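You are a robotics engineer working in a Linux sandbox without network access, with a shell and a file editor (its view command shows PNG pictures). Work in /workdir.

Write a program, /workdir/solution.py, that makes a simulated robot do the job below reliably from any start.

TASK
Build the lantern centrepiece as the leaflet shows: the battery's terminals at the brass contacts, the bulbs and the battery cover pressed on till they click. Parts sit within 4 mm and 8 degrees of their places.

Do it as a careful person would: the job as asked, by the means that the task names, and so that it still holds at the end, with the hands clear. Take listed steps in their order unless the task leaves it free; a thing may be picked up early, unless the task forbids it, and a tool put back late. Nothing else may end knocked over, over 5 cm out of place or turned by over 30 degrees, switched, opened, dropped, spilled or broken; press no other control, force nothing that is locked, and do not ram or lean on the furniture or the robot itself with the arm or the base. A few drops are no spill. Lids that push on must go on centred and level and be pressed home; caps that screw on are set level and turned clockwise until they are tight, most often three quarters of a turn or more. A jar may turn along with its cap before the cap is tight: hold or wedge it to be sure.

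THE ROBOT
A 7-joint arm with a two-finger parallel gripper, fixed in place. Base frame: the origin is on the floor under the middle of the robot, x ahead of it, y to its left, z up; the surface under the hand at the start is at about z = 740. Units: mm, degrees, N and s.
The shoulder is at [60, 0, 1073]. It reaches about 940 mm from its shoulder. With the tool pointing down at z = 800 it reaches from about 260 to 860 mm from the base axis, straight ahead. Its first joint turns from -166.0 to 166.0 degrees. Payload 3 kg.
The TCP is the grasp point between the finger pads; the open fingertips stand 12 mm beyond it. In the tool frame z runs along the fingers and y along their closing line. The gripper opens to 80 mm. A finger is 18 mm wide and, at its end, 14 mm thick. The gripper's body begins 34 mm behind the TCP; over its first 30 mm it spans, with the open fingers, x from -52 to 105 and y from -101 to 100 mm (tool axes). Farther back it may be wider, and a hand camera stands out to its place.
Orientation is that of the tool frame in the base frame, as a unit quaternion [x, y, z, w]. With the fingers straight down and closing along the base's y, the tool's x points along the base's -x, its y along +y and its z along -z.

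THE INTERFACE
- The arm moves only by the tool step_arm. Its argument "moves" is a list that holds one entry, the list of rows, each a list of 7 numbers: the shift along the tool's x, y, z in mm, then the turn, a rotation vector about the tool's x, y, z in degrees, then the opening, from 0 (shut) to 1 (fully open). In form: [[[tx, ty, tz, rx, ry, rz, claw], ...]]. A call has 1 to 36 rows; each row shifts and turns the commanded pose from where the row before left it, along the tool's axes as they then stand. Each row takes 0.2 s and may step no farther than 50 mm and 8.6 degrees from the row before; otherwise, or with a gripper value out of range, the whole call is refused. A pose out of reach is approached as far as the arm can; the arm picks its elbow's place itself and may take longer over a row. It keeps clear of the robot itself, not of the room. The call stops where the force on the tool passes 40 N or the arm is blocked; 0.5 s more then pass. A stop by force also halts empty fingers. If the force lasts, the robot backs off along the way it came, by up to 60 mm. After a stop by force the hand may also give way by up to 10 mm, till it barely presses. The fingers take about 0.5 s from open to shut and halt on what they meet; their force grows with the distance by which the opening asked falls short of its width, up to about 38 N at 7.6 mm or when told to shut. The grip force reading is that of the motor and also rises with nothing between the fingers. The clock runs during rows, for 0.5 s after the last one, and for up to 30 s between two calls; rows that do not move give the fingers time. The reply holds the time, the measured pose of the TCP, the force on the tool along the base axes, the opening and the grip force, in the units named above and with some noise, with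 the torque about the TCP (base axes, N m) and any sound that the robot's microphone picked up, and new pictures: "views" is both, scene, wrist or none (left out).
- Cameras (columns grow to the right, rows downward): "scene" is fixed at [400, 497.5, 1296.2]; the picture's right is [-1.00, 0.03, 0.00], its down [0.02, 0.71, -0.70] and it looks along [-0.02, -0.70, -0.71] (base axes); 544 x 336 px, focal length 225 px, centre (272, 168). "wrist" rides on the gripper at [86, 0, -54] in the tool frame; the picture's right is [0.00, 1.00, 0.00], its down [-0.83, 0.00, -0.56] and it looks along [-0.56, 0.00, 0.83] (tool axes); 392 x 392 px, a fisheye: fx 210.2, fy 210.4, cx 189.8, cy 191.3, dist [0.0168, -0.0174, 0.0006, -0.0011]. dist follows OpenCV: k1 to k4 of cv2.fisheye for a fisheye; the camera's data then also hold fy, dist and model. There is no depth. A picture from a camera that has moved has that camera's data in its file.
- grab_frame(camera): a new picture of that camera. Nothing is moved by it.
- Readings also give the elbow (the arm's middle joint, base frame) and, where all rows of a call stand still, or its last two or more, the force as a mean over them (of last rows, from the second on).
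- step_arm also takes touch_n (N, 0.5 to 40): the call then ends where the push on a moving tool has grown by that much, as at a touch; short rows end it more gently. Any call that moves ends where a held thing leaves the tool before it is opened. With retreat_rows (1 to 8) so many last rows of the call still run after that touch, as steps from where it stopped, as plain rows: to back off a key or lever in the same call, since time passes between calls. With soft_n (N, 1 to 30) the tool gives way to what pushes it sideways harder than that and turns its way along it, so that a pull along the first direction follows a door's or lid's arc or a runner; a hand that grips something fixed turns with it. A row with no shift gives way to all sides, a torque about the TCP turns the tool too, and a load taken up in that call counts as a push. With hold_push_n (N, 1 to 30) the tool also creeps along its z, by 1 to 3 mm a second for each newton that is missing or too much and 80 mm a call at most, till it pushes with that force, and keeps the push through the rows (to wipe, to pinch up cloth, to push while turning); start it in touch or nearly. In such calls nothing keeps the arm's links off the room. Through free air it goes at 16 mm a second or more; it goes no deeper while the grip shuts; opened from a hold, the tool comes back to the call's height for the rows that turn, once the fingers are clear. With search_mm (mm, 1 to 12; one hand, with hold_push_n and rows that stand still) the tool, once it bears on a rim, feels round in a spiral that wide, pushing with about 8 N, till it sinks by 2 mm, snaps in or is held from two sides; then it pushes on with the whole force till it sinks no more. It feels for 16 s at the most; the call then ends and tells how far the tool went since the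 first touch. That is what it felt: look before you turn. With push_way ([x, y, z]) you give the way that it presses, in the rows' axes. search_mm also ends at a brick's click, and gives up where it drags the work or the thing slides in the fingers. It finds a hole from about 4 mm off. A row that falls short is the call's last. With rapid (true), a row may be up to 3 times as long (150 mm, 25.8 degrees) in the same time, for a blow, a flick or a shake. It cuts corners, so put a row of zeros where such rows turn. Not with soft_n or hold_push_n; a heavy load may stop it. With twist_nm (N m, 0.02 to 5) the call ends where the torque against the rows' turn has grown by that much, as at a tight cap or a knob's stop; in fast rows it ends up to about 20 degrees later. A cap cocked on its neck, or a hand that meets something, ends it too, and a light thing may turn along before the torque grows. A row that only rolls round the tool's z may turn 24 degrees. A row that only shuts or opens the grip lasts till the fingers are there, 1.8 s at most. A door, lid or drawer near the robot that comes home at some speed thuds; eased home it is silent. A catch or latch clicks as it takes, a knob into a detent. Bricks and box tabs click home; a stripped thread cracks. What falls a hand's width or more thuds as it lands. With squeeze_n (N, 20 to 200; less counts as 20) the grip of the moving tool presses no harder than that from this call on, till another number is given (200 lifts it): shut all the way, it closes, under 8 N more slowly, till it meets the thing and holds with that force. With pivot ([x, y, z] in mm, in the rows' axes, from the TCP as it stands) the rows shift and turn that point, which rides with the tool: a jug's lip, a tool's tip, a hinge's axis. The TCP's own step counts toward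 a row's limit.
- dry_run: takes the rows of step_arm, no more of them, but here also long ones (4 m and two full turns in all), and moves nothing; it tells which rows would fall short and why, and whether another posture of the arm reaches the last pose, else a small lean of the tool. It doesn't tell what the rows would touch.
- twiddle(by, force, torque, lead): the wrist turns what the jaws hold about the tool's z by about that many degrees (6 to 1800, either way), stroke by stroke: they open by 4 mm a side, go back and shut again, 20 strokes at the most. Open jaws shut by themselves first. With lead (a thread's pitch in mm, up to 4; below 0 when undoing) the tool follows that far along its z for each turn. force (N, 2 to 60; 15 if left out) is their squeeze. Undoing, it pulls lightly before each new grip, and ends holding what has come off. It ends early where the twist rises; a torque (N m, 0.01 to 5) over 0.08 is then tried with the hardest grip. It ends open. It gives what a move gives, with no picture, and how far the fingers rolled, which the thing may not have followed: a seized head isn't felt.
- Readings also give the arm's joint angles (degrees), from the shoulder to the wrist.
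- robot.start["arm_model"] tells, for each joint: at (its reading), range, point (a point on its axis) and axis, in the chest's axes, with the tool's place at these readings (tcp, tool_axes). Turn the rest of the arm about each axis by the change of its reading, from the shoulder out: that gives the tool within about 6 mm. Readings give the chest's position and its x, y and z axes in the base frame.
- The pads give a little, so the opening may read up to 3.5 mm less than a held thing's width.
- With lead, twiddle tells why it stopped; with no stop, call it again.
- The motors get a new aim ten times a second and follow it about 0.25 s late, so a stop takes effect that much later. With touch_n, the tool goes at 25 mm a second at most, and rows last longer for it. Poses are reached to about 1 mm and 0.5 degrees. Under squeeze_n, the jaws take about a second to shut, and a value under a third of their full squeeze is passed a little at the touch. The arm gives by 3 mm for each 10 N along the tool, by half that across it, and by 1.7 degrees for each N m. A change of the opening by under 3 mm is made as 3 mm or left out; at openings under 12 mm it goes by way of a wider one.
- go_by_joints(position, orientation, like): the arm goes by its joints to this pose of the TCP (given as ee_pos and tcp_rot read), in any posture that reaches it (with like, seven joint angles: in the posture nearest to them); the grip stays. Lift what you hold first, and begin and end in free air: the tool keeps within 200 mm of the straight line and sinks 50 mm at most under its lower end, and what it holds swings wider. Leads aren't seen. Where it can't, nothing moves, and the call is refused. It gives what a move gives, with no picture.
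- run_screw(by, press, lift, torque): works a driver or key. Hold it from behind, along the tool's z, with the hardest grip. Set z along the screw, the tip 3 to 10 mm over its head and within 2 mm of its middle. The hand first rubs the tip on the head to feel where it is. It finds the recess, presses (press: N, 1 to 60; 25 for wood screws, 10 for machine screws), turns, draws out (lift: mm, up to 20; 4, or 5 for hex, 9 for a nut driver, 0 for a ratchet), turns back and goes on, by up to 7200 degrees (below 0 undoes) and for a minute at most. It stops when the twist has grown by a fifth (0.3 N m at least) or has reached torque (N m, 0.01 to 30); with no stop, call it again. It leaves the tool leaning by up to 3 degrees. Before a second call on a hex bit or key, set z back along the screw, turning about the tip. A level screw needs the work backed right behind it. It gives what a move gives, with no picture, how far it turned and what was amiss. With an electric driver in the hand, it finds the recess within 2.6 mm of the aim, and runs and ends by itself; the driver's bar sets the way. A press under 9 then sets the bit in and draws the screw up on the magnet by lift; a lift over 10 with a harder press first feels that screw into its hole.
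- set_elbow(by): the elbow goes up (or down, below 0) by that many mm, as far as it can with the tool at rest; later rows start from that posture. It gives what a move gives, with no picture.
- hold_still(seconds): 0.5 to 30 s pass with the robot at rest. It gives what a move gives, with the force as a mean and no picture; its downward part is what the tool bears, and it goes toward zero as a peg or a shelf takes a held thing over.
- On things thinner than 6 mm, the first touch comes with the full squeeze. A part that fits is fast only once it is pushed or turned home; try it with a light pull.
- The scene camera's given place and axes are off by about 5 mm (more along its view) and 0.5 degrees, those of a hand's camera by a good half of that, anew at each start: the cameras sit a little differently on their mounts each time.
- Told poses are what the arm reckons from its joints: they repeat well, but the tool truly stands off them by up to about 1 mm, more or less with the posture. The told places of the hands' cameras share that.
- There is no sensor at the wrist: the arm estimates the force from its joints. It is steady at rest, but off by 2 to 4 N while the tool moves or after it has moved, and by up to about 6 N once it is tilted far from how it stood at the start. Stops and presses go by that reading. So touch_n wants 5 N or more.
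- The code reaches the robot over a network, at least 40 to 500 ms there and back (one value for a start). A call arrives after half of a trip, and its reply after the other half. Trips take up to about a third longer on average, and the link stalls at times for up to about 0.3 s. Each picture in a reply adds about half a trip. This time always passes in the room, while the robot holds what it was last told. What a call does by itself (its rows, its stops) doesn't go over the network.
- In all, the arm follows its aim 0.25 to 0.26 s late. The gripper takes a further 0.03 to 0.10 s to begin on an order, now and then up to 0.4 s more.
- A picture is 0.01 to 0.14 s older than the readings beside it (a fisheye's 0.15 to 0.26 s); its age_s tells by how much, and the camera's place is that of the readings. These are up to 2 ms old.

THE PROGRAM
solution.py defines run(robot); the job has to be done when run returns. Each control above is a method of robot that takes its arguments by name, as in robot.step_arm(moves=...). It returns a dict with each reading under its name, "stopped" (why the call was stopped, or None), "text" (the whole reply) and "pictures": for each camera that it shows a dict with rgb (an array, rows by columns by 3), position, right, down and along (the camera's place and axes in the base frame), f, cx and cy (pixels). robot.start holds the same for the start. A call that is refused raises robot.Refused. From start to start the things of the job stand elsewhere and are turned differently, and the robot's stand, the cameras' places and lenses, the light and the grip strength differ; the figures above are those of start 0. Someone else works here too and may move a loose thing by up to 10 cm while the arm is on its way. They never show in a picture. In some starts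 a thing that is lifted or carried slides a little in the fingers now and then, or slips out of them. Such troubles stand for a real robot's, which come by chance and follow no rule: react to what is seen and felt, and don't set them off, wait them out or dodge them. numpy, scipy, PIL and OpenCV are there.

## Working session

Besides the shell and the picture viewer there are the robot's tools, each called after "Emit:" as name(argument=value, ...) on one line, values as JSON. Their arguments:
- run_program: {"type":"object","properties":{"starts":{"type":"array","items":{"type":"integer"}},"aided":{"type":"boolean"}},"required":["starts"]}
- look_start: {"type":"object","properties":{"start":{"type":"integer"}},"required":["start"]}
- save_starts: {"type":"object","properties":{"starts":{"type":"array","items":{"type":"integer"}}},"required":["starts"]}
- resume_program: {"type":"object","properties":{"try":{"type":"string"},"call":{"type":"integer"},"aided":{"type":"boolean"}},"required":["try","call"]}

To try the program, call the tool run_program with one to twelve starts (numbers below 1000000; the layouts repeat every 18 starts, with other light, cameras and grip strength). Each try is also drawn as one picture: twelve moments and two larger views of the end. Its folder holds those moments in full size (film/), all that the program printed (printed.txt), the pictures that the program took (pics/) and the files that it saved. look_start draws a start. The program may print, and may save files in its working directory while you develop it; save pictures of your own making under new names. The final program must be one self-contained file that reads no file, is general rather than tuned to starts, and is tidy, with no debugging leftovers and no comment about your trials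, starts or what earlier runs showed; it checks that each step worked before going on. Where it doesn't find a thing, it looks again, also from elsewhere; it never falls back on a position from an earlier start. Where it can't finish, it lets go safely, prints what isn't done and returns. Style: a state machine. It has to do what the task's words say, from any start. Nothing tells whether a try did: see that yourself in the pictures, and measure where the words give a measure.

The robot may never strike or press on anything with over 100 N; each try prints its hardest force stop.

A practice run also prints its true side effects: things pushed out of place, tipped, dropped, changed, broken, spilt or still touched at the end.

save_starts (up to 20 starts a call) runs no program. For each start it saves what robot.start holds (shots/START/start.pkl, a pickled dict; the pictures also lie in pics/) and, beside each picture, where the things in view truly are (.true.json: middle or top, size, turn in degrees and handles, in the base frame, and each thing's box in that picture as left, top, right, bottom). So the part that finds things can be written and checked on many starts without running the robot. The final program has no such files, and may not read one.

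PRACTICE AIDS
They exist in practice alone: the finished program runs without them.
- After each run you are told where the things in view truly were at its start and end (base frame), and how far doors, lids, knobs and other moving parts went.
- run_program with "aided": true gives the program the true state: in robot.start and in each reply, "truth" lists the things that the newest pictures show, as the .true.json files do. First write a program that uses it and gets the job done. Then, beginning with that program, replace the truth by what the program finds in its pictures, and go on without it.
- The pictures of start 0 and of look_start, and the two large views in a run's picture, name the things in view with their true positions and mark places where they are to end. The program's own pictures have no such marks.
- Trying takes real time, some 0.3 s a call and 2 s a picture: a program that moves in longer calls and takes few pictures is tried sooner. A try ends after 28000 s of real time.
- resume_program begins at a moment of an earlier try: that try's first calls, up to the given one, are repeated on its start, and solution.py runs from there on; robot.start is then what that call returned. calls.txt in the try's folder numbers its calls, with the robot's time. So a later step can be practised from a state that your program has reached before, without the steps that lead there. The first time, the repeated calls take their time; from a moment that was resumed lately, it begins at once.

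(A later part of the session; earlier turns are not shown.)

```bash
cd /workdir && wc -l src/*.py && cat build.sh && cat src/g_job.py
```

```text
  240 src/a_geom.py
  243 src/b_view.py
  349 src/c_find.py
  121 src/d_arm.py
  275 src/e_plan.py
  364 src/f_map.py
  503 src/g_job.py
 2095 total
#!/bin/sh
cd /workdir; cat src/[a-y]_*.py > prog.py; cp prog.py solution.py; for f in "$@"; do cat $f >> solution.py; done
# ---------------------------------------------------------------- the job

class State(Enum):
    SURVEY = auto()
    CALIBRATE = auto()
    CHOOSE = auto()
    SEARCH = auto()
    TRACK_DOWN = auto()
    APPROACH = auto()
    GRASP = auto()
    CARRY = auto()
    INSERT = auto()
    CHECK = auto()
    PRESS = auto()
    PUT_ASIDE = auto()
    RECOVER = auto()
    INSPECT = auto()
    GIVE_UP = auto()
    DONE = auto()


class Builder:
    """The state machine; each state is a method that returns the next state."""

    def __init__(self, robot):
        self.arm, self.kinematics, self.bench = Arm(robot), Kinematics(robot.start), Bench()
        self.planner = Planner(self.kinematics, self.bench)
        self.optics, self.views = Optics(MOUNT), []
        self.slot = self.plan = self.stance = None
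        self.as_grasped, self.held_width = None, 0.0
        self.suspect_spot, self.doubted = None, set()
        self.surveys = self.searches = self.troubles = 0

    def run(self):
        state = State.SURVEY
        while state is not State.DONE:
            try:
                state = getattr(self, state.name.lower())()
            except (Trouble, self.arm.robot.Refused) as trouble:
                print(f"{state.name.lower()}: {trouble}")
                self.troubles += 1
                state = State.RECOVER if self.troubles < 25 else State.GIVE_UP
        undone = [f"{slot.kind} not fitted" if not slot.part else f"no click from a {slot.kind}"
                  for slot in self.bench.slots if not slot.part or slot.needs_click and not slot.clicked]
        print("Not done: " + ", ".join(undone) if undone else "The centrepiece is built.")

    # ---- moving

    def check_hold(self):
        held = self.bench.held
        if held and self.arm.gap < self.held_width - max(4, 0.15 * self.held_width):
            self.bench.held = None
            raise Trouble(f"the {held.kind} is no longer between the fingers")

    def feel(self, goal, pace, **options):
        """A straight move that may end at a touch; tells whether it went all the way."""
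        free = self.arm.slide(goal, pace, **options)
        self.check_hold()
        return free

    def slide(self, goal, pace=25, **options):
        """A straight move through free air."""
        for _ in range(2):
            if not self.feel(goal, pace, **options):
                raise Trouble(f"the hand was stopped: {self.arm.stopped}")
            if norm(goal[:3, 3] - self.arm.pose[:3, 3]) < 4:
                return
        raise Trouble("the hand fell short of its aim")

    def rise(self, by, pace=25):
        self.slide(shift(z=by) @ self.arm.pose, pace)

    def travel(self, stance, above=0.0):
        """Takes the hand over everything to a point above the stance."""
        goal = replace(stance, tool=shift(z=above) @ stance.tool)
        first, swing, last = self.planner.space().route(
            self.arm.pose, self.arm.joints, goal, self.arm.gap, self.bench.held)
        if norm(first[:3, 3] - self.arm.pose[:3, 3]) > 5:
            self.slide(first, 35)
        stops = np.linspace(swing[0], swing[-1], int(abs(swing[-1] - swing[0])[:6].max() // 40) + 2)
        for start, end in zip(stops, stops[1:]):
            tools = self.kinematics.forward(np.linspace(start, end, 5)[1:])[0]
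            if not self.arm.swing(tools[-1], end):
                for tool in tools:
                    self.slide(tool)
            self.check_hold()
            if self.arm.stopped:
                raise Trouble(f"the arm was stopped: {self.arm.stopped}")
        if norm(last[:3, 3] - goal.tool[:3, 3]) > 1:
            self.slide(goal.tool, 30)

    def push(self, limit):
        """Pushes straight down until there is a click or the force is reached, then takes the load off."""
        clicks = self.arm.clicks
        for _ in range(16):
            if self.arm.clicks > clicks or self.arm.force[2] > limit:
                break
            self.arm.sink(1.2)
            if self.arm.stopped:
                break
        for _ in range(4):
            if self.arm.force[2] > 5:
                self.arm.sink(-0.28 * (self.arm.force[2] - 2))
        self.check_hold()

    def let_go(self):
        self.bench.held = None
        self.arm.jaws(self.plan.grip.opening)

    def set_down(self, tool):
        """Lowers the held part toward this pose of the tool till it touches, lets go and rises."""
        self.slide(shift(z=18) @ tool)
        self.feel(shift(z=-3) @ tool, 1, touch_n=6)
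        self.let_go()
        self.rise(40, 10)
        self.rise(GATE - 40)

    # ---- looking

    def look(self):
        picture = self.arm.picture()
        self.check_hold()
        return View(picture, self.arm.gap, self.optics, self.bench.held)

    def views_from(self, tools):
        views = []
        for stance in filter(None, self.planner.space().stances(tools, 61, (), rise=0) if tools else ()):
            self.travel(stance)
            views.append(self.look())
        return views

    def lookout(self, bearing, radius, height, tilt):
        return self.kinematics.around_shoulder(bearing, radius, self.bench.table + height) @ hand(0, tilt)

    def views_around(self, spot):
        """Pictures of a spot and its surroundings from three places, other ones for each search."""
        bearing, radius = self.kinematics.polar(spot)
        radius = np.clip(radius - 20 - 50 * (self.searches % 2), 360, 690)
        aside = np.degrees((85 + 35 * (self.searches % 3)) / radius)
        return self.views_from([self.lookout(bearing + side * aside, radius + out, 235, 10 if radius < 600 else 0)
                                for side, out in ((-1, 0), (0, -45), (1, 0))])

    def sweep(self):
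        """Pictures of the whole table: an inner ring, then an outer one wherever the table reaches that far."""
        offset, nearer = (0, 0.5, -0.3)[self.surveys % 3], 35 * (self.surveys % 2)
        self.surveys += 1
        views = self.views_from([self.lookout(25 * (k + offset), 470 - nearer, 260, 10) for k in range(-3, 4)])
        if self.bench.white is None:
            self.bench.white = table_colour(views)
        inner = [self.bench.overview(view) for view in views]
        bearings = [bearing for bearing in 15 * (np.arange(6, -7, -1) + offset) if any(
            overview.shows_table_at(self.kinematics.around_shoulder(bearing, radius, 0)[:3, 3])
            for overview in inner for radius in (620, 690))]
        return views + self.views_from([self.lookout(bearing, 690 - nearer, 290, 0) for bearing in bearings])

    def doubt(self, thing):
        print(f"the {thing.kind} is not where it was seen")
        self.suspect_spot = thing.centre
        self.doubted.add(thing)
        return State.SEARCH

    def moved_neighbour(self, overview, spot):
        """A loose thing near the spot that the picture should show but does not, or None."""
        for thing in self.bench.loose:
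            near = thing not in self.doubted and norm(thing.centre - spot) < 220
            if near and overview.sees(thing, self.bench.things(thing)):
                if self.bench.found_again(thing, overview) is None:
                    return thing
        return None

    def settle(self, part, pose):
        """Takes over a newly measured place on the table; a standing round part keeps its old turn."""
        if part.kind not in ANGULAR and part.pose[2, 2] > 0.8:
            pose = shift(*(pose - part.pose)[:3, 3]) @ part.pose
        part.pose = slid(part.pose, pose)

    def measure_hold(self, view):
        """Finds how the held part sits in the fingers; tells whether it has slid there."""
        expected = Thing(self.bench.held.kind, self.as_grasped)
        pose, share = locate_in_hand(expected, view)
        lower = sagged_in_hand(expected, view, share)
        if lower is not None:
            print(f"the {expected.kind} has slid in the fingers")
            self.as_grasped = pose = lower
        self.bench.held, view.held = Thing(expected.kind, pose), Thing(expected.kind, view.tool @ pose)
        return lower is not None

    # ---- states

    def survey(self):
        """Looks over the table for the leaflet and the foot."""
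        bench = self.bench
        if self.surveys > 2:
            return State.GIVE_UP
        self.arm.jaws(80)
        self.views = self.sweep()
        overviews = [bench.overview(view) for view in self.views]
        bench.leaflet = bench.leaflet or find_leaflet(overviews)
        bench.foot = next(iter(find_things(overviews, bench.things(bench.foot), ["foot"])), None)
        return State.CALIBRATE if bench.foot else State.SURVEY

    def calibrate(self):
        """Looks at the foot from all sides to learn how the camera sits, then maps the parts."""
        bench = self.bench
        bearing, _ = self.kinematics.polar(bench.foot.centre)
        views = self.views_from([
            shift(*bench.foot.centre[:2], bench.table + height) @ turn(z=bearing + yaw) @ shift(out) @ hand(0, tilt)
            for yaw, tilt, out, height in ((-90, 20, 10, 170), (0, 0, 50, 180), (80, 20, 10, 170), (170, 0, 50, 180))])
        if len(views) < 2:
            return State.SURVEY
        mount, zoom, pose, share = calibrate(bench.foot, views)
        if share < 0.5:
            return State.SURVEY
        self.optics.mount, self.optics.zoom = mount, zoom * self.optics.zoom
        bench.foot.pose, bench.table = pose, pose[2, 3]
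        bench.take_stock(views + self.views)
        if bench.unaccounted():
            bench.take_stock(self.views + self.sweep())
        bench.ground = ConvexHull(cloud(bench.things())[:, :2])
        return State.CHOOSE

    def choose(self):
        """Takes up the next step of the leaflet."""
        if not self.bench.next_slot():
            return State.INSPECT
        self.slot = self.bench.next_slot()
        parts = [thing for thing in self.bench.loose if thing.kind == self.slot.kind]
        self.slot.tries += 1
        if self.slot.tries > 14:
            return State.GIVE_UP
        self.plan = self.planner.plan(self.slot, parts) if parts else None
        return State.APPROACH if self.plan else State.SEARCH

    def search(self):
        """Looks again: around the spot where something has changed, and over the whole table if need be."""
        bench = self.bench
        self.searches += 1
        if self.searches > 30:
            return State.GIVE_UP
        self.views = []
        if self.suspect_spot is not None:
            self.views, self.suspect_spot = self.views_around(self.suspect_spot), None
            bench.take_stock(self.views)
        if not self.views or bench.missing_parts():
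            self.views += self.sweep()
            bench.take_stock(self.views)
        stem = self.slot.stem
        stem_gone = stem and stem.part in self.doubted and bench.standing_proud(stem, self.views) is None
        if stem_gone:
            print(f"the {stem.kind} is out of its hole")
            bench.vacate(stem)
        if bench.held:
            return State.PUT_ASIDE if stem_gone or self.plan.aside else State.CARRY
        return State.TRACK_DOWN if bench.missing_parts() else State.CHOOSE

    def track_down(self):
        """Looks closely for a part that has fallen into its place, or on, into or against the foot."""
        bench = self.bench
        slot = self.slot = bench.next_slot()
        may_stay = not slot.adopted and (slot.clicked or slot.kind != "cover")
        if may_stay and slot.kind in bench.missing_parts():
            close = [bench.overview(view) for view in self.views_around(bench.seat(slot)[:3, 3])]
            if len(close) > 1 and bench.lies_in(slot, close):
                print(f"the {slot.kind} lies in its place")
                slot.part, slot.adopted, slot.presses = Thing(slot.kind, bench.seat(slot)), True, 0
                return State.CHECK
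        overviews = [bench.overview(view) for view in self.views]
        for kind in bench.missing_parts():
            for spot in islice(stray_spots(kind, overviews, bench.things()), 3):
                close = [bench.overview(view) for view in self.views_around(spot)]
                stray = find_stray(kind, spot, close, bench.things(), bench.foot)
                if stray:
                    bench.loose.append(stray)
                    break
        return State.CHOOSE

    def approach(self):
        """Goes over the part and makes sure that it and its neighbours are still where they were."""
        bench, part, grip = self.bench, self.plan.part, self.plan.grip
        self.stance = self.plan.stance
        if self.arm.gap < 60:
            self.arm.jaws(70)
        self.travel(self.stance, GATE)
        high = bench.overview(self.look())
        pose = bench.found_again(part, high, 0.25 if part in self.doubted else 0.45)
        moved = part if pose is None else self.moved_neighbour(high, part.centre)
        if not moved:
            self.settle(part, pose)
            self.arm.opening = grip.opening / 80
            self.slide(shift(z=38) @ grip.on(part))
            pose, shares = locate(part, [high.view, self.look()], (2, 2, 0.5, 0, 0, 4), bench.things(part))
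            if shares[1] > max(0.2, 0.45 * shares[0]):
                self.settle(part, pose)
                return State.GRASP
            self.rise(GATE - 38)
        if moved in (None, part):
            self.planner.shunned.append(self.stance.tool)
        return self.doubt(moved or part)

    def grasp(self):
        """Closes the fingers on the part and lifts it."""
        part, grip = self.plan.part, self.plan.grip
        goal = grip.on(part)
        self.bench.loose.remove(part)
        self.slide(goal @ shift(z=-16) if grip.snug else shift(z=4) @ goal, 5, touch_n=9)
        if not self.feel(goal, 2, touch_n=9):
            self.arm.sink(-1)
        self.arm.jaws(0, squeeze_n=20)
        if part.kind not in LANTERNS:
            self.arm.jaws(0, squeeze_n=200)
        if not -3.5 < self.arm.gap - grip.width < (16 if self.plan.rough else 3.5):
            raise Trouble(f"the fingers did not close on the {part.kind}")
        along = (inv(self.arm.pose) @ goal)[:3, 3]
        self.as_grasped = shift(along[0], 0, along[2]) @ inv(grip.pose)
        self.held_width = min(self.arm.gap, grip.width + 1)
        self.bench.held = Thing(part.kind, self.as_grasped)
        self.slot.clicked = self.slot.adopted = False
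        self.doubted.clear()
        self.rise(15, 8)
        self.rise(GATE - 15)
        self.measure_hold(self.look())
        if self.arm.gap < self.held_width - 0.7 and part.kind not in LANTERNS and not self.plan.rough:
            print(f"the {part.kind} is working loose")
            self.set_down(goal)
            self.suspect_spot = part.centre
            return State.SEARCH
        return State.PUT_ASIDE if self.plan.aside else State.CARRY

    def carry(self):
        """Brings the part over its slot and looks whether anything has moved meanwhile."""
        bench = self.bench
        self.stance = self.planner.fitting_stance(self.slot, bench.held, self.held_width)
        if not self.stance:
            return State.PUT_ASIDE
        self.travel(self.stance, self.slot.entry + 45)
        self.views = [self.look()]
        if self.measure_hold(self.views[0]):
            return State.CARRY
        if not bench.follow_foot(self.views) and bench.foot not in self.doubted:
            return self.doubt(bench.foot)
        moved = self.moved_neighbour(bench.overview(self.views[0]), self.stance.tool[:3, 3])
        return self.doubt(moved) if moved else State.INSERT

    def aim(self):
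        """The tool's pose, near the chosen stance, in which the held part sits in its slot."""
        target, held = self.bench.target(self.slot, self.views), self.bench.held
        if target is None:
            stem = self.slot.stem.part
            if stem not in self.doubted:
                self.doubted.add(stem)
                raise Trouble(f"the {stem.kind} is not seen in its hole")
            target = self.bench.seat(self.slot)
        spin = heading((inv(target) @ self.stance.tool @ held.pose)[:3, 0])
        return target @ turn(z=spin if self.slot.round else 180 * round(spin / 180)) @ inv(held.pose)

    def insert(self):
        """Lowers the part into its slot, feeling around if it meets a rim, and presses it till it clicks."""
        slot = self.slot
        self.slide(shift(z=slot.entry + 12) @ self.aim(), 12)
        self.views.append(self.look())
        if self.measure_hold(self.views[-1]):
            self.rise(33)
            return State.CARRY
        if not self.bench.follow_foot(self.views[-1:]) and self.bench.foot not in self.doubted:
            self.rise(33)
            return self.doubt(self.bench.foot)
        goal = self.aim()
        stop = self.planner.release_height(goal)
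        sideways = turn(z=heading(goal[:3, 1]))[:2, :2]
        for offset in [(0, 0), (0, 1.5), (0, -1.5), (1.3, 0), (-1.3, 0), (0, 3), (0, -3),
                       *product((1.5, -1.5), (1.8, -1.8))]:
            if self.try_to_seat(shift(*sideways @ offset) @ goal, stop):
                self.let_go()
                slot.part = Thing(slot.kind, self.bench.seat(slot))
                self.rise(40, 10)
                return State.CHECK
        print(f"the {slot.kind} does not go in")
        self.planner.shunned.append(self.stance.tool)
        self.rise(slot.entry + 45)
        return State.PUT_ASIDE

    def try_to_seat(self, goal, stop):
        """Goes straight down toward the goal, to `stop` mm over it at most; tells whether the part is in."""
        slot, clicks = self.slot, self.arm.clicks
        for height in (5, 2.5, 1.5):
            self.feel(shift(z=slot.entry + height) @ goal, 4)
        for _ in range(2):
            self.feel(shift(z=stop or -4) @ goal, 1.5, touch_n=12 if slot.kind in HEAD_TOP else 7)
            short = self.arm.pose[2, 3] - goal[2, 3] - stop
            if slot.needs_click or not 2.5 < short < slot.entry - stop - 3:
                break
        if slot.needs_click and short < 5 and self.arm.clicks == clicks:
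            self.push(28)
        slot.clicked, slot.presses = self.arm.clicks > clicks, 0
        if slot.kind == "cover":
            return slot.clicked
        return short < max(0.4 * (slot.entry - stop), 5 * slot.needs_click)

    def check(self):
        """Looks whether the part sits right down in its slot."""
        bench, slot = self.bench, self.slot
        view = self.look()
        self.rise(45)
        bench.follow_foot([view])
        proud = bench.standing_proud(slot, [view])
        if proud is None:
            proud = bench.standing_proud(slot, self.views_around(bench.seat(slot)[:3, 3]))
        if proud is None:
            part, slot.part = slot.part, None
            return self.doubt(part)
        if (not slot.clicked if slot.needs_click else proud > 3.5) and slot.presses < 3:
            return State.PRESS
        print(f"{slot.kind} fitted")
        return State.CHOOSE

    def press(self):
        """Presses the part home with the closed fingertips."""
        slot, clicks = self.slot, self.arm.clicks
        print(f"pressing the {slot.kind} home")
        slot.presses += 1
        self.stance = self.planner.pressing_stance(slot)
        if not self.stance:
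            return State.CHOOSE
        self.arm.jaws(0)
        self.travel(self.stance, 60)
        self.slide(shift(z=14) @ self.stance.tool)
        self.feel(shift(z=-4) @ self.stance.tool, 1.5, touch_n=7)
        if self.arm.clicks == clicks:
            self.push(24 + 4 * slot.presses if slot.needs_click else 10)
        slot.clicked |= self.arm.clicks > clicks
        self.rise(30, 10)
        self.arm.jaws(60)
        return State.CHECK

    def put_aside(self):
        """Sets the held part down on a free spot, from where it can be taken better."""
        bench, tilt = self.bench, self.plan.grip.set_down
        self.plan.aside = True
        if tilt is None:
            self.stance = self.planner.parking_stance(self.slot, self.held_width)
        else:
            self.stance = self.planner.tipping_stance(tilt, self.held_width)
        if not self.stance:
            return State.GIVE_UP
        self.travel(self.stance, GATE - 25)
        view = self.look()
        if self.measure_hold(view):
            return State.PUT_ASIDE
        moved = self.moved_neighbour(bench.overview(view), self.stance.tool[:3, 3])
        if moved:
            return self.doubt(moved)
        part = Thing(bench.held.kind, self.stance.tool @ bench.held.pose)
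        self.set_down(self.stance.tool)
        print(f"{part.kind} put aside")
        if self.plan.rough:
            self.suspect_spot = part.centre
            return State.SEARCH
        bench.loose.append(part)
        return State.CHOOSE

    def get_clear(self):
        if not self.bench.held:
            self.arm.jaws(max(self.arm.gap, self.plan.grip.opening if self.plan else 80))
        self.arm.slide(shift(z=max(self.bench.table + 190 - self.arm.pose[2, 3], 20)) @ self.arm.pose, 15)

    def recover(self):
        """Gets the hand clear after a mishap, so as to look at what has changed."""
        self.suspect_spot = self.arm.pose[:3, 3]
        if self.stance:
            self.planner.shunned.append(self.stance.tool)
        self.get_clear()
        return State.SEARCH if self.slot else State.SURVEY

    def inspect(self):
        """A last look at the lanterns and the cover, with the hand clear."""
        bench = self.bench
        self.arm.jaws(80)
        views = self.views_around(bench.foot.centre)
        bench.follow_foot(views)
        for slot in bench.slots:
            if slot.kind in LANTERNS + ("cover",) and slot.tries < 4:
                in_sight = [view for view in views if edges_in_sight(slot.part, view, bench.things(slot.part)) > 25]
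                if in_sight and bench.standing_proud(slot, in_sight) is None:
                    part, slot.part = slot.part, None
                    return self.doubt(part)
        return State.DONE

    def give_up(self):
        """Sets down whatever is still held and takes the hand away."""
        if self.bench.held:
            try:
                self.put_aside()
            except Trouble as trouble:
                print(f"give_up: {trouble}")
        if self.bench.held:
            self.arm.slide(shift(z=self.bench.table - self.arm.pose[2, 3]) @ self.arm.pose, 4, touch_n=6)
            self.let_go()
        self.get_clear()
        return State.DONE


def run(robot):
    Builder(robot).run()
```

```bash
cd /workdir && cat src/e_plan.py
```

```text
# ---------------------------------------------------------------- grips and free space

GATE = 112
TIP_ROOM = 1.8
TIP_CORNERS = np.array(box((-9, 9), (0,), (-6, 12)), float)


def tip_depth(tool, up=UP):
    """How far the fingertips reach below the TCP."""
    return -(TIP_CORNERS @ tool[:3, :3].T @ up).min()


@dataclass
class Grip:
    """The tool's pose in a thing's frame, the width held, and how much it is disliked for taking and for fitting.

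    The hand may come down `askew` by some degrees; closing, it turns the thing into the grip.
    With `set_down`, the thing is to be let go on the table with the hand at that tilt.
    A `snug` grip leaves the fingers little play, so the hand goes its last way along them.
    """
    pose: np.ndarray
    width: float
    cost: float
    fitting_cost: float = 0.0
    askew: float = 0.0
    set_down: float = None
    snug: bool = False

    @property
    def opening(self):
        return self.width + 7 if self.snug else open_gap(self.width)

    def on(self, thing):
        return nudged(thing.pose, np.r_[0, 0, 0, 0, 0, self.askew], thing.centre) @ self.pose


def box_grips(floor, sides):
    """Grips on a flat thing from above, with the fingertips `floor` over its underside."""
    for (yaw, width, cost), half_turn, tilt in product(sides, (0, 180), (0, -10, 10, -20, 20, -30, 30, 40)):
        tool = hand(yaw + half_turn, tilt)
        tool = shift(z=floor + tip_depth(tool)) @ tool
        yield Grip(tool, width, cost + abs(tilt) / 5)
        for askew in (-30, -15, 15, 30) if tilt in (0, 20) else ():
            yield Grip(tool, width, cost + abs(tilt) / 5 + 15 + abs(askew) / 3, np.inf, askew)


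def tipping_grips(thing, floor):
    """Grips on a battery or cover that is not level and face up; tilting the hand then tips it toward that."""
    cover, face = thing.kind == "cover", thing.pose[:3, 2]
    widths, steepest = ((59.5, 57.5, 17), 80) if cover else ((47, 26, 16), 48)
    for axis, half_turn, tilt in product(range(3), (90, -90), (-28, -22, -10, 0, 20, 40)):
        slope, yaw = abs(thing.pose[2, axis]), heading(thing.pose[:3, axis]) + half_turn
        to_camera = hand(yaw)[:3, 0]
        righting = (heading([face[2], face @ to_camera]) + 140) % 360 - 140 if axis < 2 else 0
        spot, spare = thing.centre, 0
        if cover and righting > 60:
            spare = 55
            along_plate = np.cross(thing.pose[:3, axis], face)
            spot = apply(thing.pose, (0, 0, 5)) + 18 * np.sign(along_plate @ (to_camera + UP / 2)) * along_plate
        tool = shift(*spot) @ hand(yaw, tilt)
        tool[2, 3] = max(tool[2, 3], floor + TIP_ROOM + tip_depth(tool))
        set_down = np.clip(tilt + righting - spare, -28, steepest)
        lean_left = abs(tilt + righting - set_down)
        falls_back = lean_left > (79 if cover else 113 if abs(righting) > 135 else 48)
        cost = lean_left / 5 + 60 * falls_back + abs(tilt) / 10 + 30 * slope + (0, 4, 60)[axis]
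        if slope < 0.5:
            yield Grip(inv(thing.pose) @ tool, widths[axis], cost, np.inf, set_down=set_down)


def round_grips(thing, floor):
    """Grips across the axis of a stem, bulb or lantern, standing or lying."""
    stem, bulb = thing.kind in HEAD_TOP, thing.kind == "bulb"
    width = 27 if stem else 15.5 if bulb else 51

    def at_height(tool):
        return shift(z=HEAD_TOP[thing.kind] - 5 if stem else 1.8 + tip_depth(tool) if bulb else 23.5) @ tool

    def fitting_cost(tilt):
        """A raised camera does not see a stem's shank, and a hand from below cannot fit anything."""
        return np.inf if abs(tilt) > 95 else 10 if stem and tilt > 20 else 0

    if thing.pose[2, 2] > 0.8:
        for yaw, tilt in product(range(0, 360, 15), (0, 12, -12, 22, -22, 32, -32, 42, -42, 47, 52, -52)):
            tool = at_height(hand(yaw, tilt))
            yield Grip(tool, width, abs(tilt) / 6, fitting_cost(tilt))
            if abs(tilt) > 40 and not bulb:
                yield Grip(tool @ shift(z=-6), width, 8 + abs(tilt) / 6, np.inf)
        return
    upward = heading(thing.pose[2, :3])
    for half_turn, tilt in product((0, 180), (-45, -38, -53, -62, -75, -90, -110, -125, 60, 68, 78, 90, 110, 135)):
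        tool = thing.pose @ at_height(hand(upward + half_turn, tilt))
        if tool[2, 2] < -0.4:
            tool[2, 3] = max(tool[2, 3], floor + TIP_ROOM + tip_depth(tool))
            cost = abs(tilt + 45) / 6 if tilt < 0 else tilt / 12
            yield Grip(inv(thing.pose) @ tool, width, cost, fitting_cost(tilt))
            for askew in (-25, 25) * bulb:
                yield Grip(inv(thing.pose) @ tool, width, cost + 20, np.inf, askew)
    if bulb:
        for half_turn, tilt in product((90, -90), (0, -15, -28, 15, 30, 45)):
            tool = shift(*thing.centre) @ hand(heading(thing.pose[:3, 2]) + half_turn, tilt)
            tool[2, 3] = floor + TIP_ROOM + tip_depth(tool)
            yield Grip(inv(thing.pose) @ tool, 28, 6 + abs(tilt) / 10, np.inf)


def reaching_grips(thing, floor):
    """Grips on a far lantern with one finger behind it and one before it, as deep as the table allows."""
    for aside, side, lean in product(range(-21, 22, 3), (-1, 1), range(30, 38)):
        tool = shift(*thing.centre) @ hand(heading(thing.centre) + aside + 90 * side) @ turn(x=side * lean)
        short = (floor + TIP_ROOM - lowest(tool[None], finger_boxes(50, 56))[0]) / -tool[2, 2]
        yield Grip(inv(thing.pose) @ tool @ shift(z=-short), 50, 4 * short - 30, np.inf, snug=True)


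def grips(thing, floor):
    if thing.kind in LANTERNS and norm(thing.centre[:2]) > 850:
        return [*round_grips(thing, floor), *reaching_grips(thing, floor)]
    if thing.kind not in ANGULAR:
        return list(round_grips(thing, floor))
    if thing.pose[2, 2] < 0.985:
        return list(tipping_grips(thing, floor))
    if thing.kind == "battery":
        return list(box_grips(5, [(0, 26, 0), (90, 47, 3)]))
    return list(box_grips(8.3, [(0, 13.5, 0), (90, 31.5, 3)]))


def nudging_tools(thing, yaw, floor):
    """Poses of the closed fingertips just behind a thing, to push it toward yaw, and how much each is disliked."""
    frame = shift(*thing.centre[:2], max(floor + TIP_ROOM, thing.centre[2] - 14)) @ turn(z=yaw)
    points = apply(inv(frame) @ thing.pose, skin(thing.kind))
    for aside in (0, -5, 5, -10, 10):
        rear = points[abs(points[:, 1] - aside) < 30, 0].min()
        for spin, tilt in product(range(0, 360, 90), (0, 22, -22, 45, -45, 60)):
            tool = hand(spin, tilt)
            tool = shift(*-12 * tool[:2, 2], tip_depth(tool)) @ tool
            yield frame @ shift(rear - 22, aside) @ tool, abs(aside) + abs(tilt) / 10


@lru_cache(maxsize=None)
def skin(kind):
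    """Points spread over the surface of a kind."""
    spacing = {"leaflet": 14, "foot": 9, "holder": 9}.get(kind, 5)
    points = []
    for piece in SHAPES[kind]:
        for triangle in piece.corners[ConvexHull(piece.corners).simplices]:
            count = int(1.5 * np.ptp(triangle, axis=0).max() / spacing) + 1
            points += [np.array([i, j, count - i - j]) / count @ triangle
                       for i in range(count + 1) for j in range(count + 1 - i)]
    points = np.array(points)
    points = points[np.argsort(-norm(points - MIDDLE[kind], axis=1))]
    return points[np.unique((points / spacing).round(), axis=0, return_index=True)[1]]


def cloud(things):
    return np.vstack([np.zeros((0, 3))] + [apply(thing.pose, skin(thing.kind)) for thing in things])


# Boxes in the tool's frame, as ranges of x, y and z: body, connector, camera and its stalk.
BODY = np.array([[(-32, 32), (-103, 103), (-100, -34)], [(-54, -30), (-45, 45), (-105, -47)],
                 [(72, 106), (-20, 20), (-80, -47)], [(30, 95), (-20, 20), (-105, -62)]], float)
# The same with no allowance for its rounded edges, for grips that can be had no other way.
LEAN_BODY = BODY + [5, -5]


def finger_boxes(least, most):
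    """The room that the fingers take while their gap goes from `most` to `least`."""
    return np.array([[(-9, 9), sorted([side * (least / 2 + inner), side * (most / 2 + outer)]), z]
                     for side in (-1, 1) for inner, outer, z in ((0, 14.5, (-8, 12)), (5, 28, (-34, -7)))], float)


def held_box(held):
    points = apply(held.pose, skin(held.kind))
    return np.stack([points.min(0), points.max(0)], 1)[None]


def box_clearance(tools, boxes, points):
    """For each pose of the tool, the least distance (up to 60) from its boxes to the points."""
    least = np.full(len(tools), 60.0)
    middles, halves = boxes.mean(2), np.ptp(boxes, axis=2) / 2
    bound = (norm(middles, axis=1) + norm(halves, axis=1)).max() + 60
    for k, tool in enumerate(tools):
        offsets = points - tool[:3, 3]
        local = offsets[np.einsum("ij,ij->i", offsets, offsets) < bound ** 2] @ tool[:3, :3]
        if len(local):
            outside = np.maximum(abs(local[:, None] - middles) - halves, 0)
            least[k] = min(60, np.sqrt(np.einsum("ijk,ijk->ij", outside, outside).min()))
    return least


def lowest(tools, boxes):
    """The height of the boxes' lowest corner for each pose of the tool."""
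    corners = np.vstack([box(*ranges) for ranges in boxes])
    return (tools[:, 2, :3] @ corners.T).min(1) + tools[:, 2, 3]


@dataclass
class Stance:
    """A pose of the tool, the arm's joints for it, and how much it is disliked."""
    tool: np.ndarray
    joints: np.ndarray
    cost: float


class Space:
    """Where the arm can be among the things on the table; poses near the `shunned` ones are disliked."""

    def __init__(self, kinematics, table, things, shunned):
        self.kinematics, self.table, self.things, self.shunned = kinematics, table, things, shunned

    def arm_clearance(self, joints, points):
        """How far the wrist and the forearm stay from the points, the table and the robot's own column."""
        tools, joint_points, _ = self.kinematics.forward(joints)
        elbow, wrist = joint_points[:, 3], joint_points[:, 5]
        balls = np.stack([tools[:, :3, 3] - behind * tools[:, :3, 2] for behind in (124, 166, 207, 248)]
                         + [wrist + share * (elbow - wrist) for share in (0, 0.2, 0.4)], 1)
        radii = np.array([50, 56, 56, 52, 85, 80, 70])
        least = np.minimum(balls[..., 2] - self.table, norm((balls - self.kinematics.shoulder)[..., :2], axis=2) - 65)
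        least[:, 5:] = balls[:, 5:, 2] - self.table
        if len(points):
            least = np.minimum(least, KDTree(points).query(balls, distance_upper_bound=160)[0])
        return (least - radii).min(1)

    def stances(self, tools, width, touched, rise=GATE, body=BODY):
        """For each pose, a Stance if the hand can come down to it and work on `touched` there, else None."""
        tools = np.array(tools)
        joints, good = self.kinematics.inverse(tools)
        good[good] = self.kinematics.inverse(shift(z=rise) @ tools[good], joints[good])[1] if good.any() else []
        room = np.where(good, lowest(tools, body) - self.table, -1)
        everything, others = cloud(self.things), cloud([t for t in self.things if t not in touched])
        fingers = finger_boxes(width, open_gap(width))
        if good.any():
            room[good] = np.minimum(room[good], self.arm_clearance(joints[good], everything))
        for z in (0, 25, 55):
            for boxes, points in ((fingers, others), (body, everything)):
                good = room > 3
                room[good] = np.minimum(room[good], box_clearance(shift(z=z) @ tools[good], boxes, points))
        to_limit = np.minimum(joints - self.kinematics.low, self.kinematics.high - joints).min(1)
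        costs = (np.maximum(18 - room, 0) ** 2 / 12 + np.maximum(62 - joints[:, 3], 0) / 4
                 + np.maximum(25 - to_limit, 0) / 2 + abs(joints[:, 6] + 30) / 150 + abs(joints[:, 4]) / 60
                 + np.maximum(abs(joints[:, 2]) - 15, 0) / 4)
        for tool in self.shunned:
            offsets = inv(tool) @ tools
            costs += 10 * ((norm(offsets[:, :3, 3], axis=1) < 30) & (np.einsum("nii->n", offsets) > 3.75))
        return [Stance(*entry) if fits else None for fits, *entry in zip(room > 3, tools, joints, costs)]

    def route(self, start, start_joints, goal, gap, held):
        """Two poses over the start and the goal between which the arm swings clear of everything."""
        points = cloud(self.things)
        boxes = np.vstack([BODY, finger_boxes(gap, gap)] + ([held_box(held)] if held else []))
        ends, postures = np.array([start, goal.tool]), np.array([start_joints, goal.joints])
        inward = unit((self.kinematics.shoulder - ends[:, :3, 3]) * [1, 1, 0])
        for level, drawn_in in product(ends[:, 2, 3].min() + np.arange(0, 300, 30), (0, 60, 130)):
            raised = ends.copy()
            raised[:, 2, 3] = np.maximum(raised[:, 2, 3], level)
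            far = norm((ends[:, :3, 3] - self.kinematics.shoulder)[:, :2], axis=1) > 640
            raised[:, :3, 3] += drawn_in * inward * far[:, None]
            joints, good = self.kinematics.inverse(raised, postures)
            if not good.all():
                continue
            swing = np.linspace(*joints, 24)
            tools = self.kinematics.forward(swing)[0]
            ramps = np.vstack([np.linspace(end, top, 5)[1:] for end, top in zip(ends, raised)])
            room = np.minimum(box_clearance(tools, boxes, points), lowest(tools, boxes) - self.table - 25)
            if min(room.min(), self.arm_clearance(swing, points).min()) > 20:
                if not drawn_in or box_clearance(ramps, boxes, points).min() > 8:
                    return raised[0], swing, raised[1]
        raise Trouble("no free way for the arm")


def open_gap(width):
    return min(width + 19, 78) if width else 0


def best(choices):
    return min(filter(None, choices), key=lambda choice: choice.cost, default=None)
```

```bash
cd /workdir && cat src/f_map.py
```

```text
# ---------------------------------------------------------------- the map

@dataclass(eq=False)
class Slot:
    """A place in the centrepiece: `seat` is its pose on the foot, `entry` the depth of the fit."""
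    kind: str
    seat: np.ndarray
    entry: float
    stem: "Slot" = None
    needs_click: bool = False
    part: Thing = None
    clicked: bool = False
    adopted: bool = False
    tries: int = 0
    presses: int = 0

    @property
    def turns(self):
        return {"battery": [0], "cover": [0, 180]}.get(self.kind, range(0, 360, 15))

    @property
    def round(self):
        return len(self.turns) > 2


def leaflet_slots():
    """The places in the order of the leaflet's steps; within a step the low outer ones come first."""
    row = [(0, "short stem", "white lantern"), (4, "short stem", "white lantern"),
           (1, "medium stem", "yellow lantern"), (3, "medium stem", "yellow lantern"),
           (2, "long stem", "red lantern")]
    stems = [Slot(kind, shift(*HOLES[hole], SOCKET_FLOOR), 20) for hole, kind, _ in row]
    tops = [stem.seat @ shift(z=HEAD_TOP[stem.kind]) for stem in stems]
    return [Slot("battery", shift(0, POCKET_Y, SOCKET_FLOOR), 20),
            Slot("cover", shift(0, POCKET_Y, 25.3), 3, needs_click=True), *stems,
            *(Slot("bulb", top, PIN, stem, needs_click=True) for stem, top in zip(stems, tops)),
            *(Slot(kind, top, 29, stem) for stem, top, (_, _, kind) in zip(stems, tops, row))]


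class Bench:
    """What stands where on the table, what is in the hand, and what has been fitted."""

    def __init__(self):
        self.table, self.white, self.ground = TABLE, None, None
        self.foot, self.leaflet, self.loose, self.held = None, None, [], None
        self.slots = leaflet_slots()

    def fitted(self):
        return [slot.part for slot in self.slots if slot.part]

    def things(self, *but):
        everything = [self.foot, self.leaflet, *self.loose, *self.fitted()]
        return [thing for thing in everything if thing and thing not in but]

    def next_slot(self):
        return next((slot for slot in self.slots if not slot.part), None)

    def unaccounted(self):
        """How many of each kind are neither on the table, in the hand nor fitted."""
        expected = Counter([slot.kind for slot in self.slots if not slot.part] + ["holder"])
        return expected - Counter(thing.kind for thing in self.loose + [self.held] if thing)

    def missing_parts(self):
        return self.unaccounted() - Counter(["holder"])

    def vacate(self, slot):
        """Takes the slot's part, and whatever sits on it, off the map."""
        for other in self.slots:
            if slot in (other, other.stem):
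                other.part = None

    def with_support(self, part):
        """The part, and the foot too if the part is over it."""
        return [part] + [self.foot] * bool(floor_under(part.centre, self.foot) > self.table + 1)

    def beyond_ground(self, points):
        """How far the points lie outside the area over which the things stood at first."""
        return (points[..., :2] @ self.ground.equations[:, :2].T + self.ground.equations[:, 2]).max(-1)

    def seat(self, slot):
        return self.foot.pose @ slot.seat

    def right_at(self, slot):
        """The things that the fingers come close to when they work at this slot."""
        if slot.stem:
            return [other.part for other in self.slots if slot.stem in (other, other.stem)]
        return [self.foot] + self.fitted()[:2]

    def overview(self, view):
        return Overview(view, self.white, self.table, self.foot)

    def move_foot(self, pose):
        change = slid(self.foot.pose, pose) @ inv(self.foot.pose)
        for thing in [self.foot, *self.fitted()]:
            thing.pose = change @ thing.pose

    def follow_foot(self, views):
        """Corrects the foot's place by these pictures; tells whether it may still be near there."""
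        others = self.things(self.foot)
        views = [view for view in views
                 if edges_in_sight(self.foot, view, others + [view.held] * bool(view.held)) > 40]
        if not views:
            return True
        riders = [slot.part for slot in self.slots[1:] if slot.part and not slot.stem]
        pose, shares = locate(self.foot, views, (0.5, 0.5, 0.6, 0, 0, 0.15), others, (3, 2, 1.5), riders=riders)
        if shares.mean() < 0.7:
            pushed = locate(self.foot, views, (8, 8, 0.3, 0, 0, 3), others, FAR_REACHES, riders=riders)
            if pushed[1].mean() > shares.mean() + 0.12:
                pose, shares = pushed
        if shares.mean() > 0.35:
            self.move_foot(pose)
        return shares.mean() > 0.35

    def found_again(self, thing, overview, enough=0.25):
        """The pose of a loose thing in a close picture, or None if it is not near its old place."""
        found = []
        for x, y in ((0, 0), (6, 0), (-6, 0), (0, 6), (0, -6)):
            guess = Thing(thing.kind, shift(x, y) @ thing.pose)
            pose, shares = locate(guess, [overview.view], (3, 3, 0.7, 0, 0, 8), self.things(thing), (6, 4, 2.5, 1.5))
            found.append((shares[0], pose))
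            if shares[0] > 0.65:
                break
        share, pose = max(found, key=lambda entry: entry[0])
        if share > enough and share * overview.likeness(Thing(thing.kind, pose), overview.shown) > 0.08:
            return pose
        return None

    def take_stock(self, views):
        """Brings the map up to date with these pictures."""
        overviews = [self.overview(view) for view in views]
        if not self.follow_foot([overview.view for overview in overviews if overview.sees(self.foot)][:4]):
            for foot in find_things(overviews, [self.leaflet] * bool(self.leaflet), ["foot"]):
                self.move_foot(foot.pose)
        for thing in list(self.loose):
            others = self.things(thing)
            seen = [overview for overview in overviews if overview.sees(thing, others)]
            if len(seen) > 1 and trust(thing, seen, others) < 0.7 * TRUSTED:
                self.loose.remove(thing)
        if self.unaccounted():
            self.loose += find_things(overviews, self.things(), self.unaccounted())

    def target(self, slot, views):
        """The slot's seat, measured on its stem if it has one; None if that stem is not there."""
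        if not slot.stem:
            return self.seat(slot)
        stem = slot.stem.part
        pose, shares = locate(stem, views, (0.8, 0.8, 0.5, 0.5, 0.5, 0), self.things(stem), pivot=stem.pose[:3, 3])
        return pose @ shift(z=HEAD_TOP[stem.kind]) if shares.max() > 0.35 else None

    def lies_in(self, slot, overviews):
        """Whether the pictures show, by colour and outline, a part of the slot's kind in or just over its seat."""
        guesses = [Thing(slot.kind, shift(z=z) @ self.seat(slot)) for z in (0, 4, 8)]
        return any(borne_out(guess, overviews, self.things(), (1, 1, 1.5, 0, 0, 0.5))[1] > 0.2 for guess in guesses)

    def standing_proud(self, slot, views):
        """How far the slot's part stands over its seat, or None if the pictures do not show it there."""
        seat, others = self.seat(slot), self.things(slot.part)
        found = []
        for z in (0, 4, 8):
            pose, shares = locate(Thing(slot.kind, shift(z=z) @ seat), views, (1, 1, 1.5, 0, 0, 0.5), others)
            found.append((shares.max(initial=0) - 0.015 * z, pose[2, 3] - seat[2, 3]))
        share, height = max(found)
        return height if share > 0.44 else None


# ---------------------------------------------------------------- planning

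DETOUR = 14


@dataclass
class Plan:
    """How to take a part, and whether it is to be put aside rather than fitted."""
    part: Thing
    grip: Grip
    stance: Stance
    cost: float
    aside: bool = False

    @property
    def rough(self):
        """Whether it is uncertain how the part will lie once it is put aside."""
        return self.part.stray or self.grip.askew != 0 or self.grip.set_down is not None


@dataclass
class Nudge:
    """A push with the closed fingertips, from the stance along `way`."""
    part: Thing
    stance: Stance
    way: np.ndarray
    cost: float


class Planner:
    """Chooses parts, grips and stances."""

    def __init__(self, kinematics, bench):
        self.kinematics, self.bench, self.shunned = kinematics, bench, []

    def space(self, *but):
        return Space(self.kinematics, self.bench.table, self.bench.things(*but), self.shunned)

    def placings(self, held, width, poses, touched, but=()):
        """Stances that bring the held thing into each of these poses."""
        return self.space(*but).stances([pose @ inv(held.pose) for pose in poses], width, touched, GATE - 25)

    def release_height(self, tool):
        """How far over this pose the tool must stop to keep its fingertips off the foot."""
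        return max(0, self.bench.foot.pose[2, 3] + FOOT_TOP + TIP_ROOM + tip_depth(tool) - tool[2, 3])

    def fitting_stance(self, slot, held, width, but=()):
        """The best way to hold this thing into its slot, or None."""
        seat = self.bench.seat(slot)
        seat = shift(z=self.release_height(seat @ inv(held.pose))) @ seat
        poses = [seat @ turn(z=yaw) for yaw in slot.turns]
        return best(self.placings(held, width, poses, self.bench.right_at(slot), but))

    def pressing_stance(self, slot):
        """The best way to set the closed fingertips on top of the slot's part, or None."""
        under_top = slot.part.pose @ shift(z=extent(slot.part.shape)[1][2] - 5)
        leans = list(product(range(0, 360, 15), (0, 12, -12, 24, -24)))
        tools = [under_top @ hand(yaw, tilt) @ shift(z=-17) for yaw, tilt in leans]
        stances = self.space().stances(tools, 0, self.bench.right_at(slot) + [slot.part], 60)
        return best(stance and replace(stance, cost=stance.cost + abs(tilt))
                    for stance, (_, tilt) in zip(stances, leans))

    def ways_to_take(self, part, but=(), touched=()):
        touched = [*self.bench.with_support(part), *touched]
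        plans, options = [], grips(part, floor_under(part.centre, self.bench.foot))
        for width in {grip.width for grip in options}:
            group = [grip for grip in options if grip.width == width]
            stances = self.space(*but).stances([grip.on(part) for grip in group], width, touched,
                                               body=LEAN_BODY if group[0].snug else BODY)
            plans += [Plan(part, grip, stance, grip.cost + stance.cost)
                      for grip, stance in zip(group, stances) if stance]
        return sorted(plans, key=lambda plan: plan.cost)

    def direct_plan(self, slot, plans, but=()):
        """The cheapest of these plans by which their part also goes into the slot."""
        chosen, tried = None, set()
        for plan in plans:
            cost = plan.cost + plan.grip.fitting_cost
            key = tuple((plan.grip.pose[2] if slot.round else plan.grip.pose).round(2).flat)
            if cost < (chosen.cost if chosen else np.inf) and key not in tried:
                tried.add(key)
                held = Thing(slot.kind, inv(plan.grip.pose))
                stance = self.fitting_stance(slot, held, plan.grip.width, [plan.part, *but])
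                chosen = best([chosen, stance and replace(plan, cost=cost + stance.cost)])
        return chosen

    def cheapest(self, slot, parts, but=()):
        """The best plan to fill the slot, straight away or by putting the part aside first."""
        ways = [self.ways_to_take(part, but) for part in parts]
        direct = best(self.direct_plan(slot, plans, but) for plans in ways)
        if direct and (direct.cost < DETOUR or slot.tries > 2):
            return direct
        take = best(sum(ways, []))
        seated = Thing(slot.kind, self.bench.seat(slot))
        place = best(self.ways_to_take(seated, [*parts, *but], self.bench.right_at(slot)))
        return best([direct, take and place and replace(take, cost=take.cost + DETOUR + place.cost, aside=True)])

    def plan(self, slot, parts):
        """The next thing to take for this slot: a stray, one of the parts, or another that is in their way."""
        stray = best(sum((self.ways_to_take(thing) for thing in self.bench.loose if thing.stray), []))
        if stray:
            return replace(stray, aside=True)
        plan = self.cheapest(slot, parts)
        if plan and plan.cost < 3 * DETOUR:
            return plan
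        movable = [thing for thing in self.bench.loose if thing.kind != "holder" and thing not in parts]
        ideal = self.cheapest(slot, parts, movable)
        if not ideal:
            return plan

        def distance(thing):
            return min(norm(thing.centre - spot) for spot in (ideal.part.centre, self.bench.seat(slot)[:3, 3]))

        blockers = sorted((thing for thing in movable if distance(thing) < 330), key=distance, reverse=True)
        for thing in list(blockers):
            fewer = [other for other in blockers if other is not thing]
            left_there = self.cheapest(slot, [ideal.part], fewer)
            if left_there and left_there.cost < ideal.cost + DETOUR:
                blockers = fewer
        take = best(sum(map(self.ways_to_take, blockers), []))
        return best([plan, take and replace(take, cost=take.cost + ideal.cost + DETOUR * len(blockers), aside=True)])

    def pushed(self, part, way):
        """The part as it would lie after a push, or None if that takes it into something or toward the table's edge."""
        bench, moved = self.bench, Thing(part.kind, shift(*way) @ part.pose)
        before, after = cloud([part]), cloud([moved])
        for other in bench.things(*bench.with_support(part)):
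            if gap_to(other, after) < min(gap_to(other, before), 4) - 2.5:
                return None
        if bench.beyond_ground(moved.centre) > max(bench.beyond_ground(part.centre) + 3, -10):
            return None
        moved.pose[2, 3] += floor_under(moved.centre, bench.foot) - floor_under(part.centre, bench.foot)
        return moved

    def nudge(self, part):
        """The best push that takes a part to where it can be gripped, or at least toward more room; or None."""
        bench, touched, choices = self.bench, self.bench.with_support(part), []
        for yaw in heading(bench.foot.pose[:3, 0]) + np.arange(0, 360, 30):
            along = turn(z=yaw)[:3, 0]
            tools, dislikes = zip(*nudging_tools(part, yaw, floor_under(part.centre, bench.foot)))
            starts = [replace(stance, cost=stance.cost + dislike)
                      for stance, dislike in zip(self.space().stances(tools, 0, touched), dislikes) if stance]
            for distance in range(15, 400, 15):
                moved, way = starts and self.pushed(part, distance * along), (distance + 12) * along
                ends = moved and self.space(part).stances([shift(*way) @ start.tool for start in starts], 0, touched)
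                if not ends or not any(ends):
                    break
                starts = [start for start, end in zip(starts, ends) if end]
                freed = distance > 15 and self.ways_to_take(moved, [part])
                room = min(60, *(gap_to(other, cloud([moved])) for other in bench.things(part)))
                cost = best(starts).cost + abs(distance - 45) / 5 + (0 if freed else 150 - room)
                choices.append(Nudge(part, best(starts), way, cost))
                if freed:
                    break
        return best(choices)

    def free_spots(self):
        """Places on the table that are easy to reach, the roomiest first."""
        spots = np.array([self.kinematics.around_shoulder(bearing, radius, self.bench.table)[:3, 3]
                          for bearing, radius in product(range(-90, 91, 4), range(380, 700, 25))])
        spots = spots[self.bench.beyond_ground(spots) < -10]
        room = KDTree(cloud(self.bench.things())[:, :2]).query(spots[:, :2])[0]
        remote = abs(norm((spots - self.kinematics.shoulder)[:, :2], axis=1) - 500)
        return spots[np.argsort(remote / 6 - np.minimum(room, 130))]

    def parking_stance(self, slot, width):
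        """The best way to set the held thing down so that it is good to take again, or None."""
        held = self.bench.held
        to_hand = heading(-held.pose[2, :3])
        attitudes = [pose @ turn(z=0 if pose[2, 2] > 0.8 else heading(pose[2, :3]) - to_hand)
                     for pose, _ in resting_poses(held.kind)[:1 if held.kind in ANGULAR else None]]
        choices = []
        for spot, attitude in product(self.free_spots()[:30:3], attitudes[::-1 if held.kind == "bulb" else 1]):
            for stance in self.stances_to_set_down(spot, attitude, width)[:3]:
                plans = self.ways_to_take(Thing(held.kind, stance.tool @ held.pose))
                again = self.direct_plan(slot, plans) if held.kind == slot.kind else best(plans)
                choices.append(replace(stance, cost=stance.cost + (again.cost if again else 100)))
            if choices and best(choices).cost < 8 + len(choices):
                break
        return best(choices)

    def tipping_stance(self, tilt, width):
        """The best way to let the held thing go at the table with the hand at or near this tilt, or None."""
        held = self.bench.held
        for share in (1, 0.93, 0.8, 0):
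            attitude = grounded(held.kind, hand(0, share * tilt) @ held.pose)
            tool = attitude @ inv(held.pose)
            lift = max(0, 7 - lowest(tool[None], BODY)[0], TIP_ROOM + tip_depth(tool) - tool[2, 3])
            stance = best(sum((self.stances_to_set_down(spot + lift * UP, attitude, width)
                               for spot in self.free_spots()[:30:4]), []))
            if stance:
                return stance
        return None

    def stances_to_set_down(self, spot, attitude, width):
        """Stances that set the held thing on the spot in this attitude, turned any way; the best first."""
        poses = [shift(*spot) @ turn(z=yaw) @ attitude for yaw in range(0, 360, 30)]
        return sorted(filter(None, self.placings(self.bench.held, width, poses, ())), key=lambda stance: stance.cost)
```

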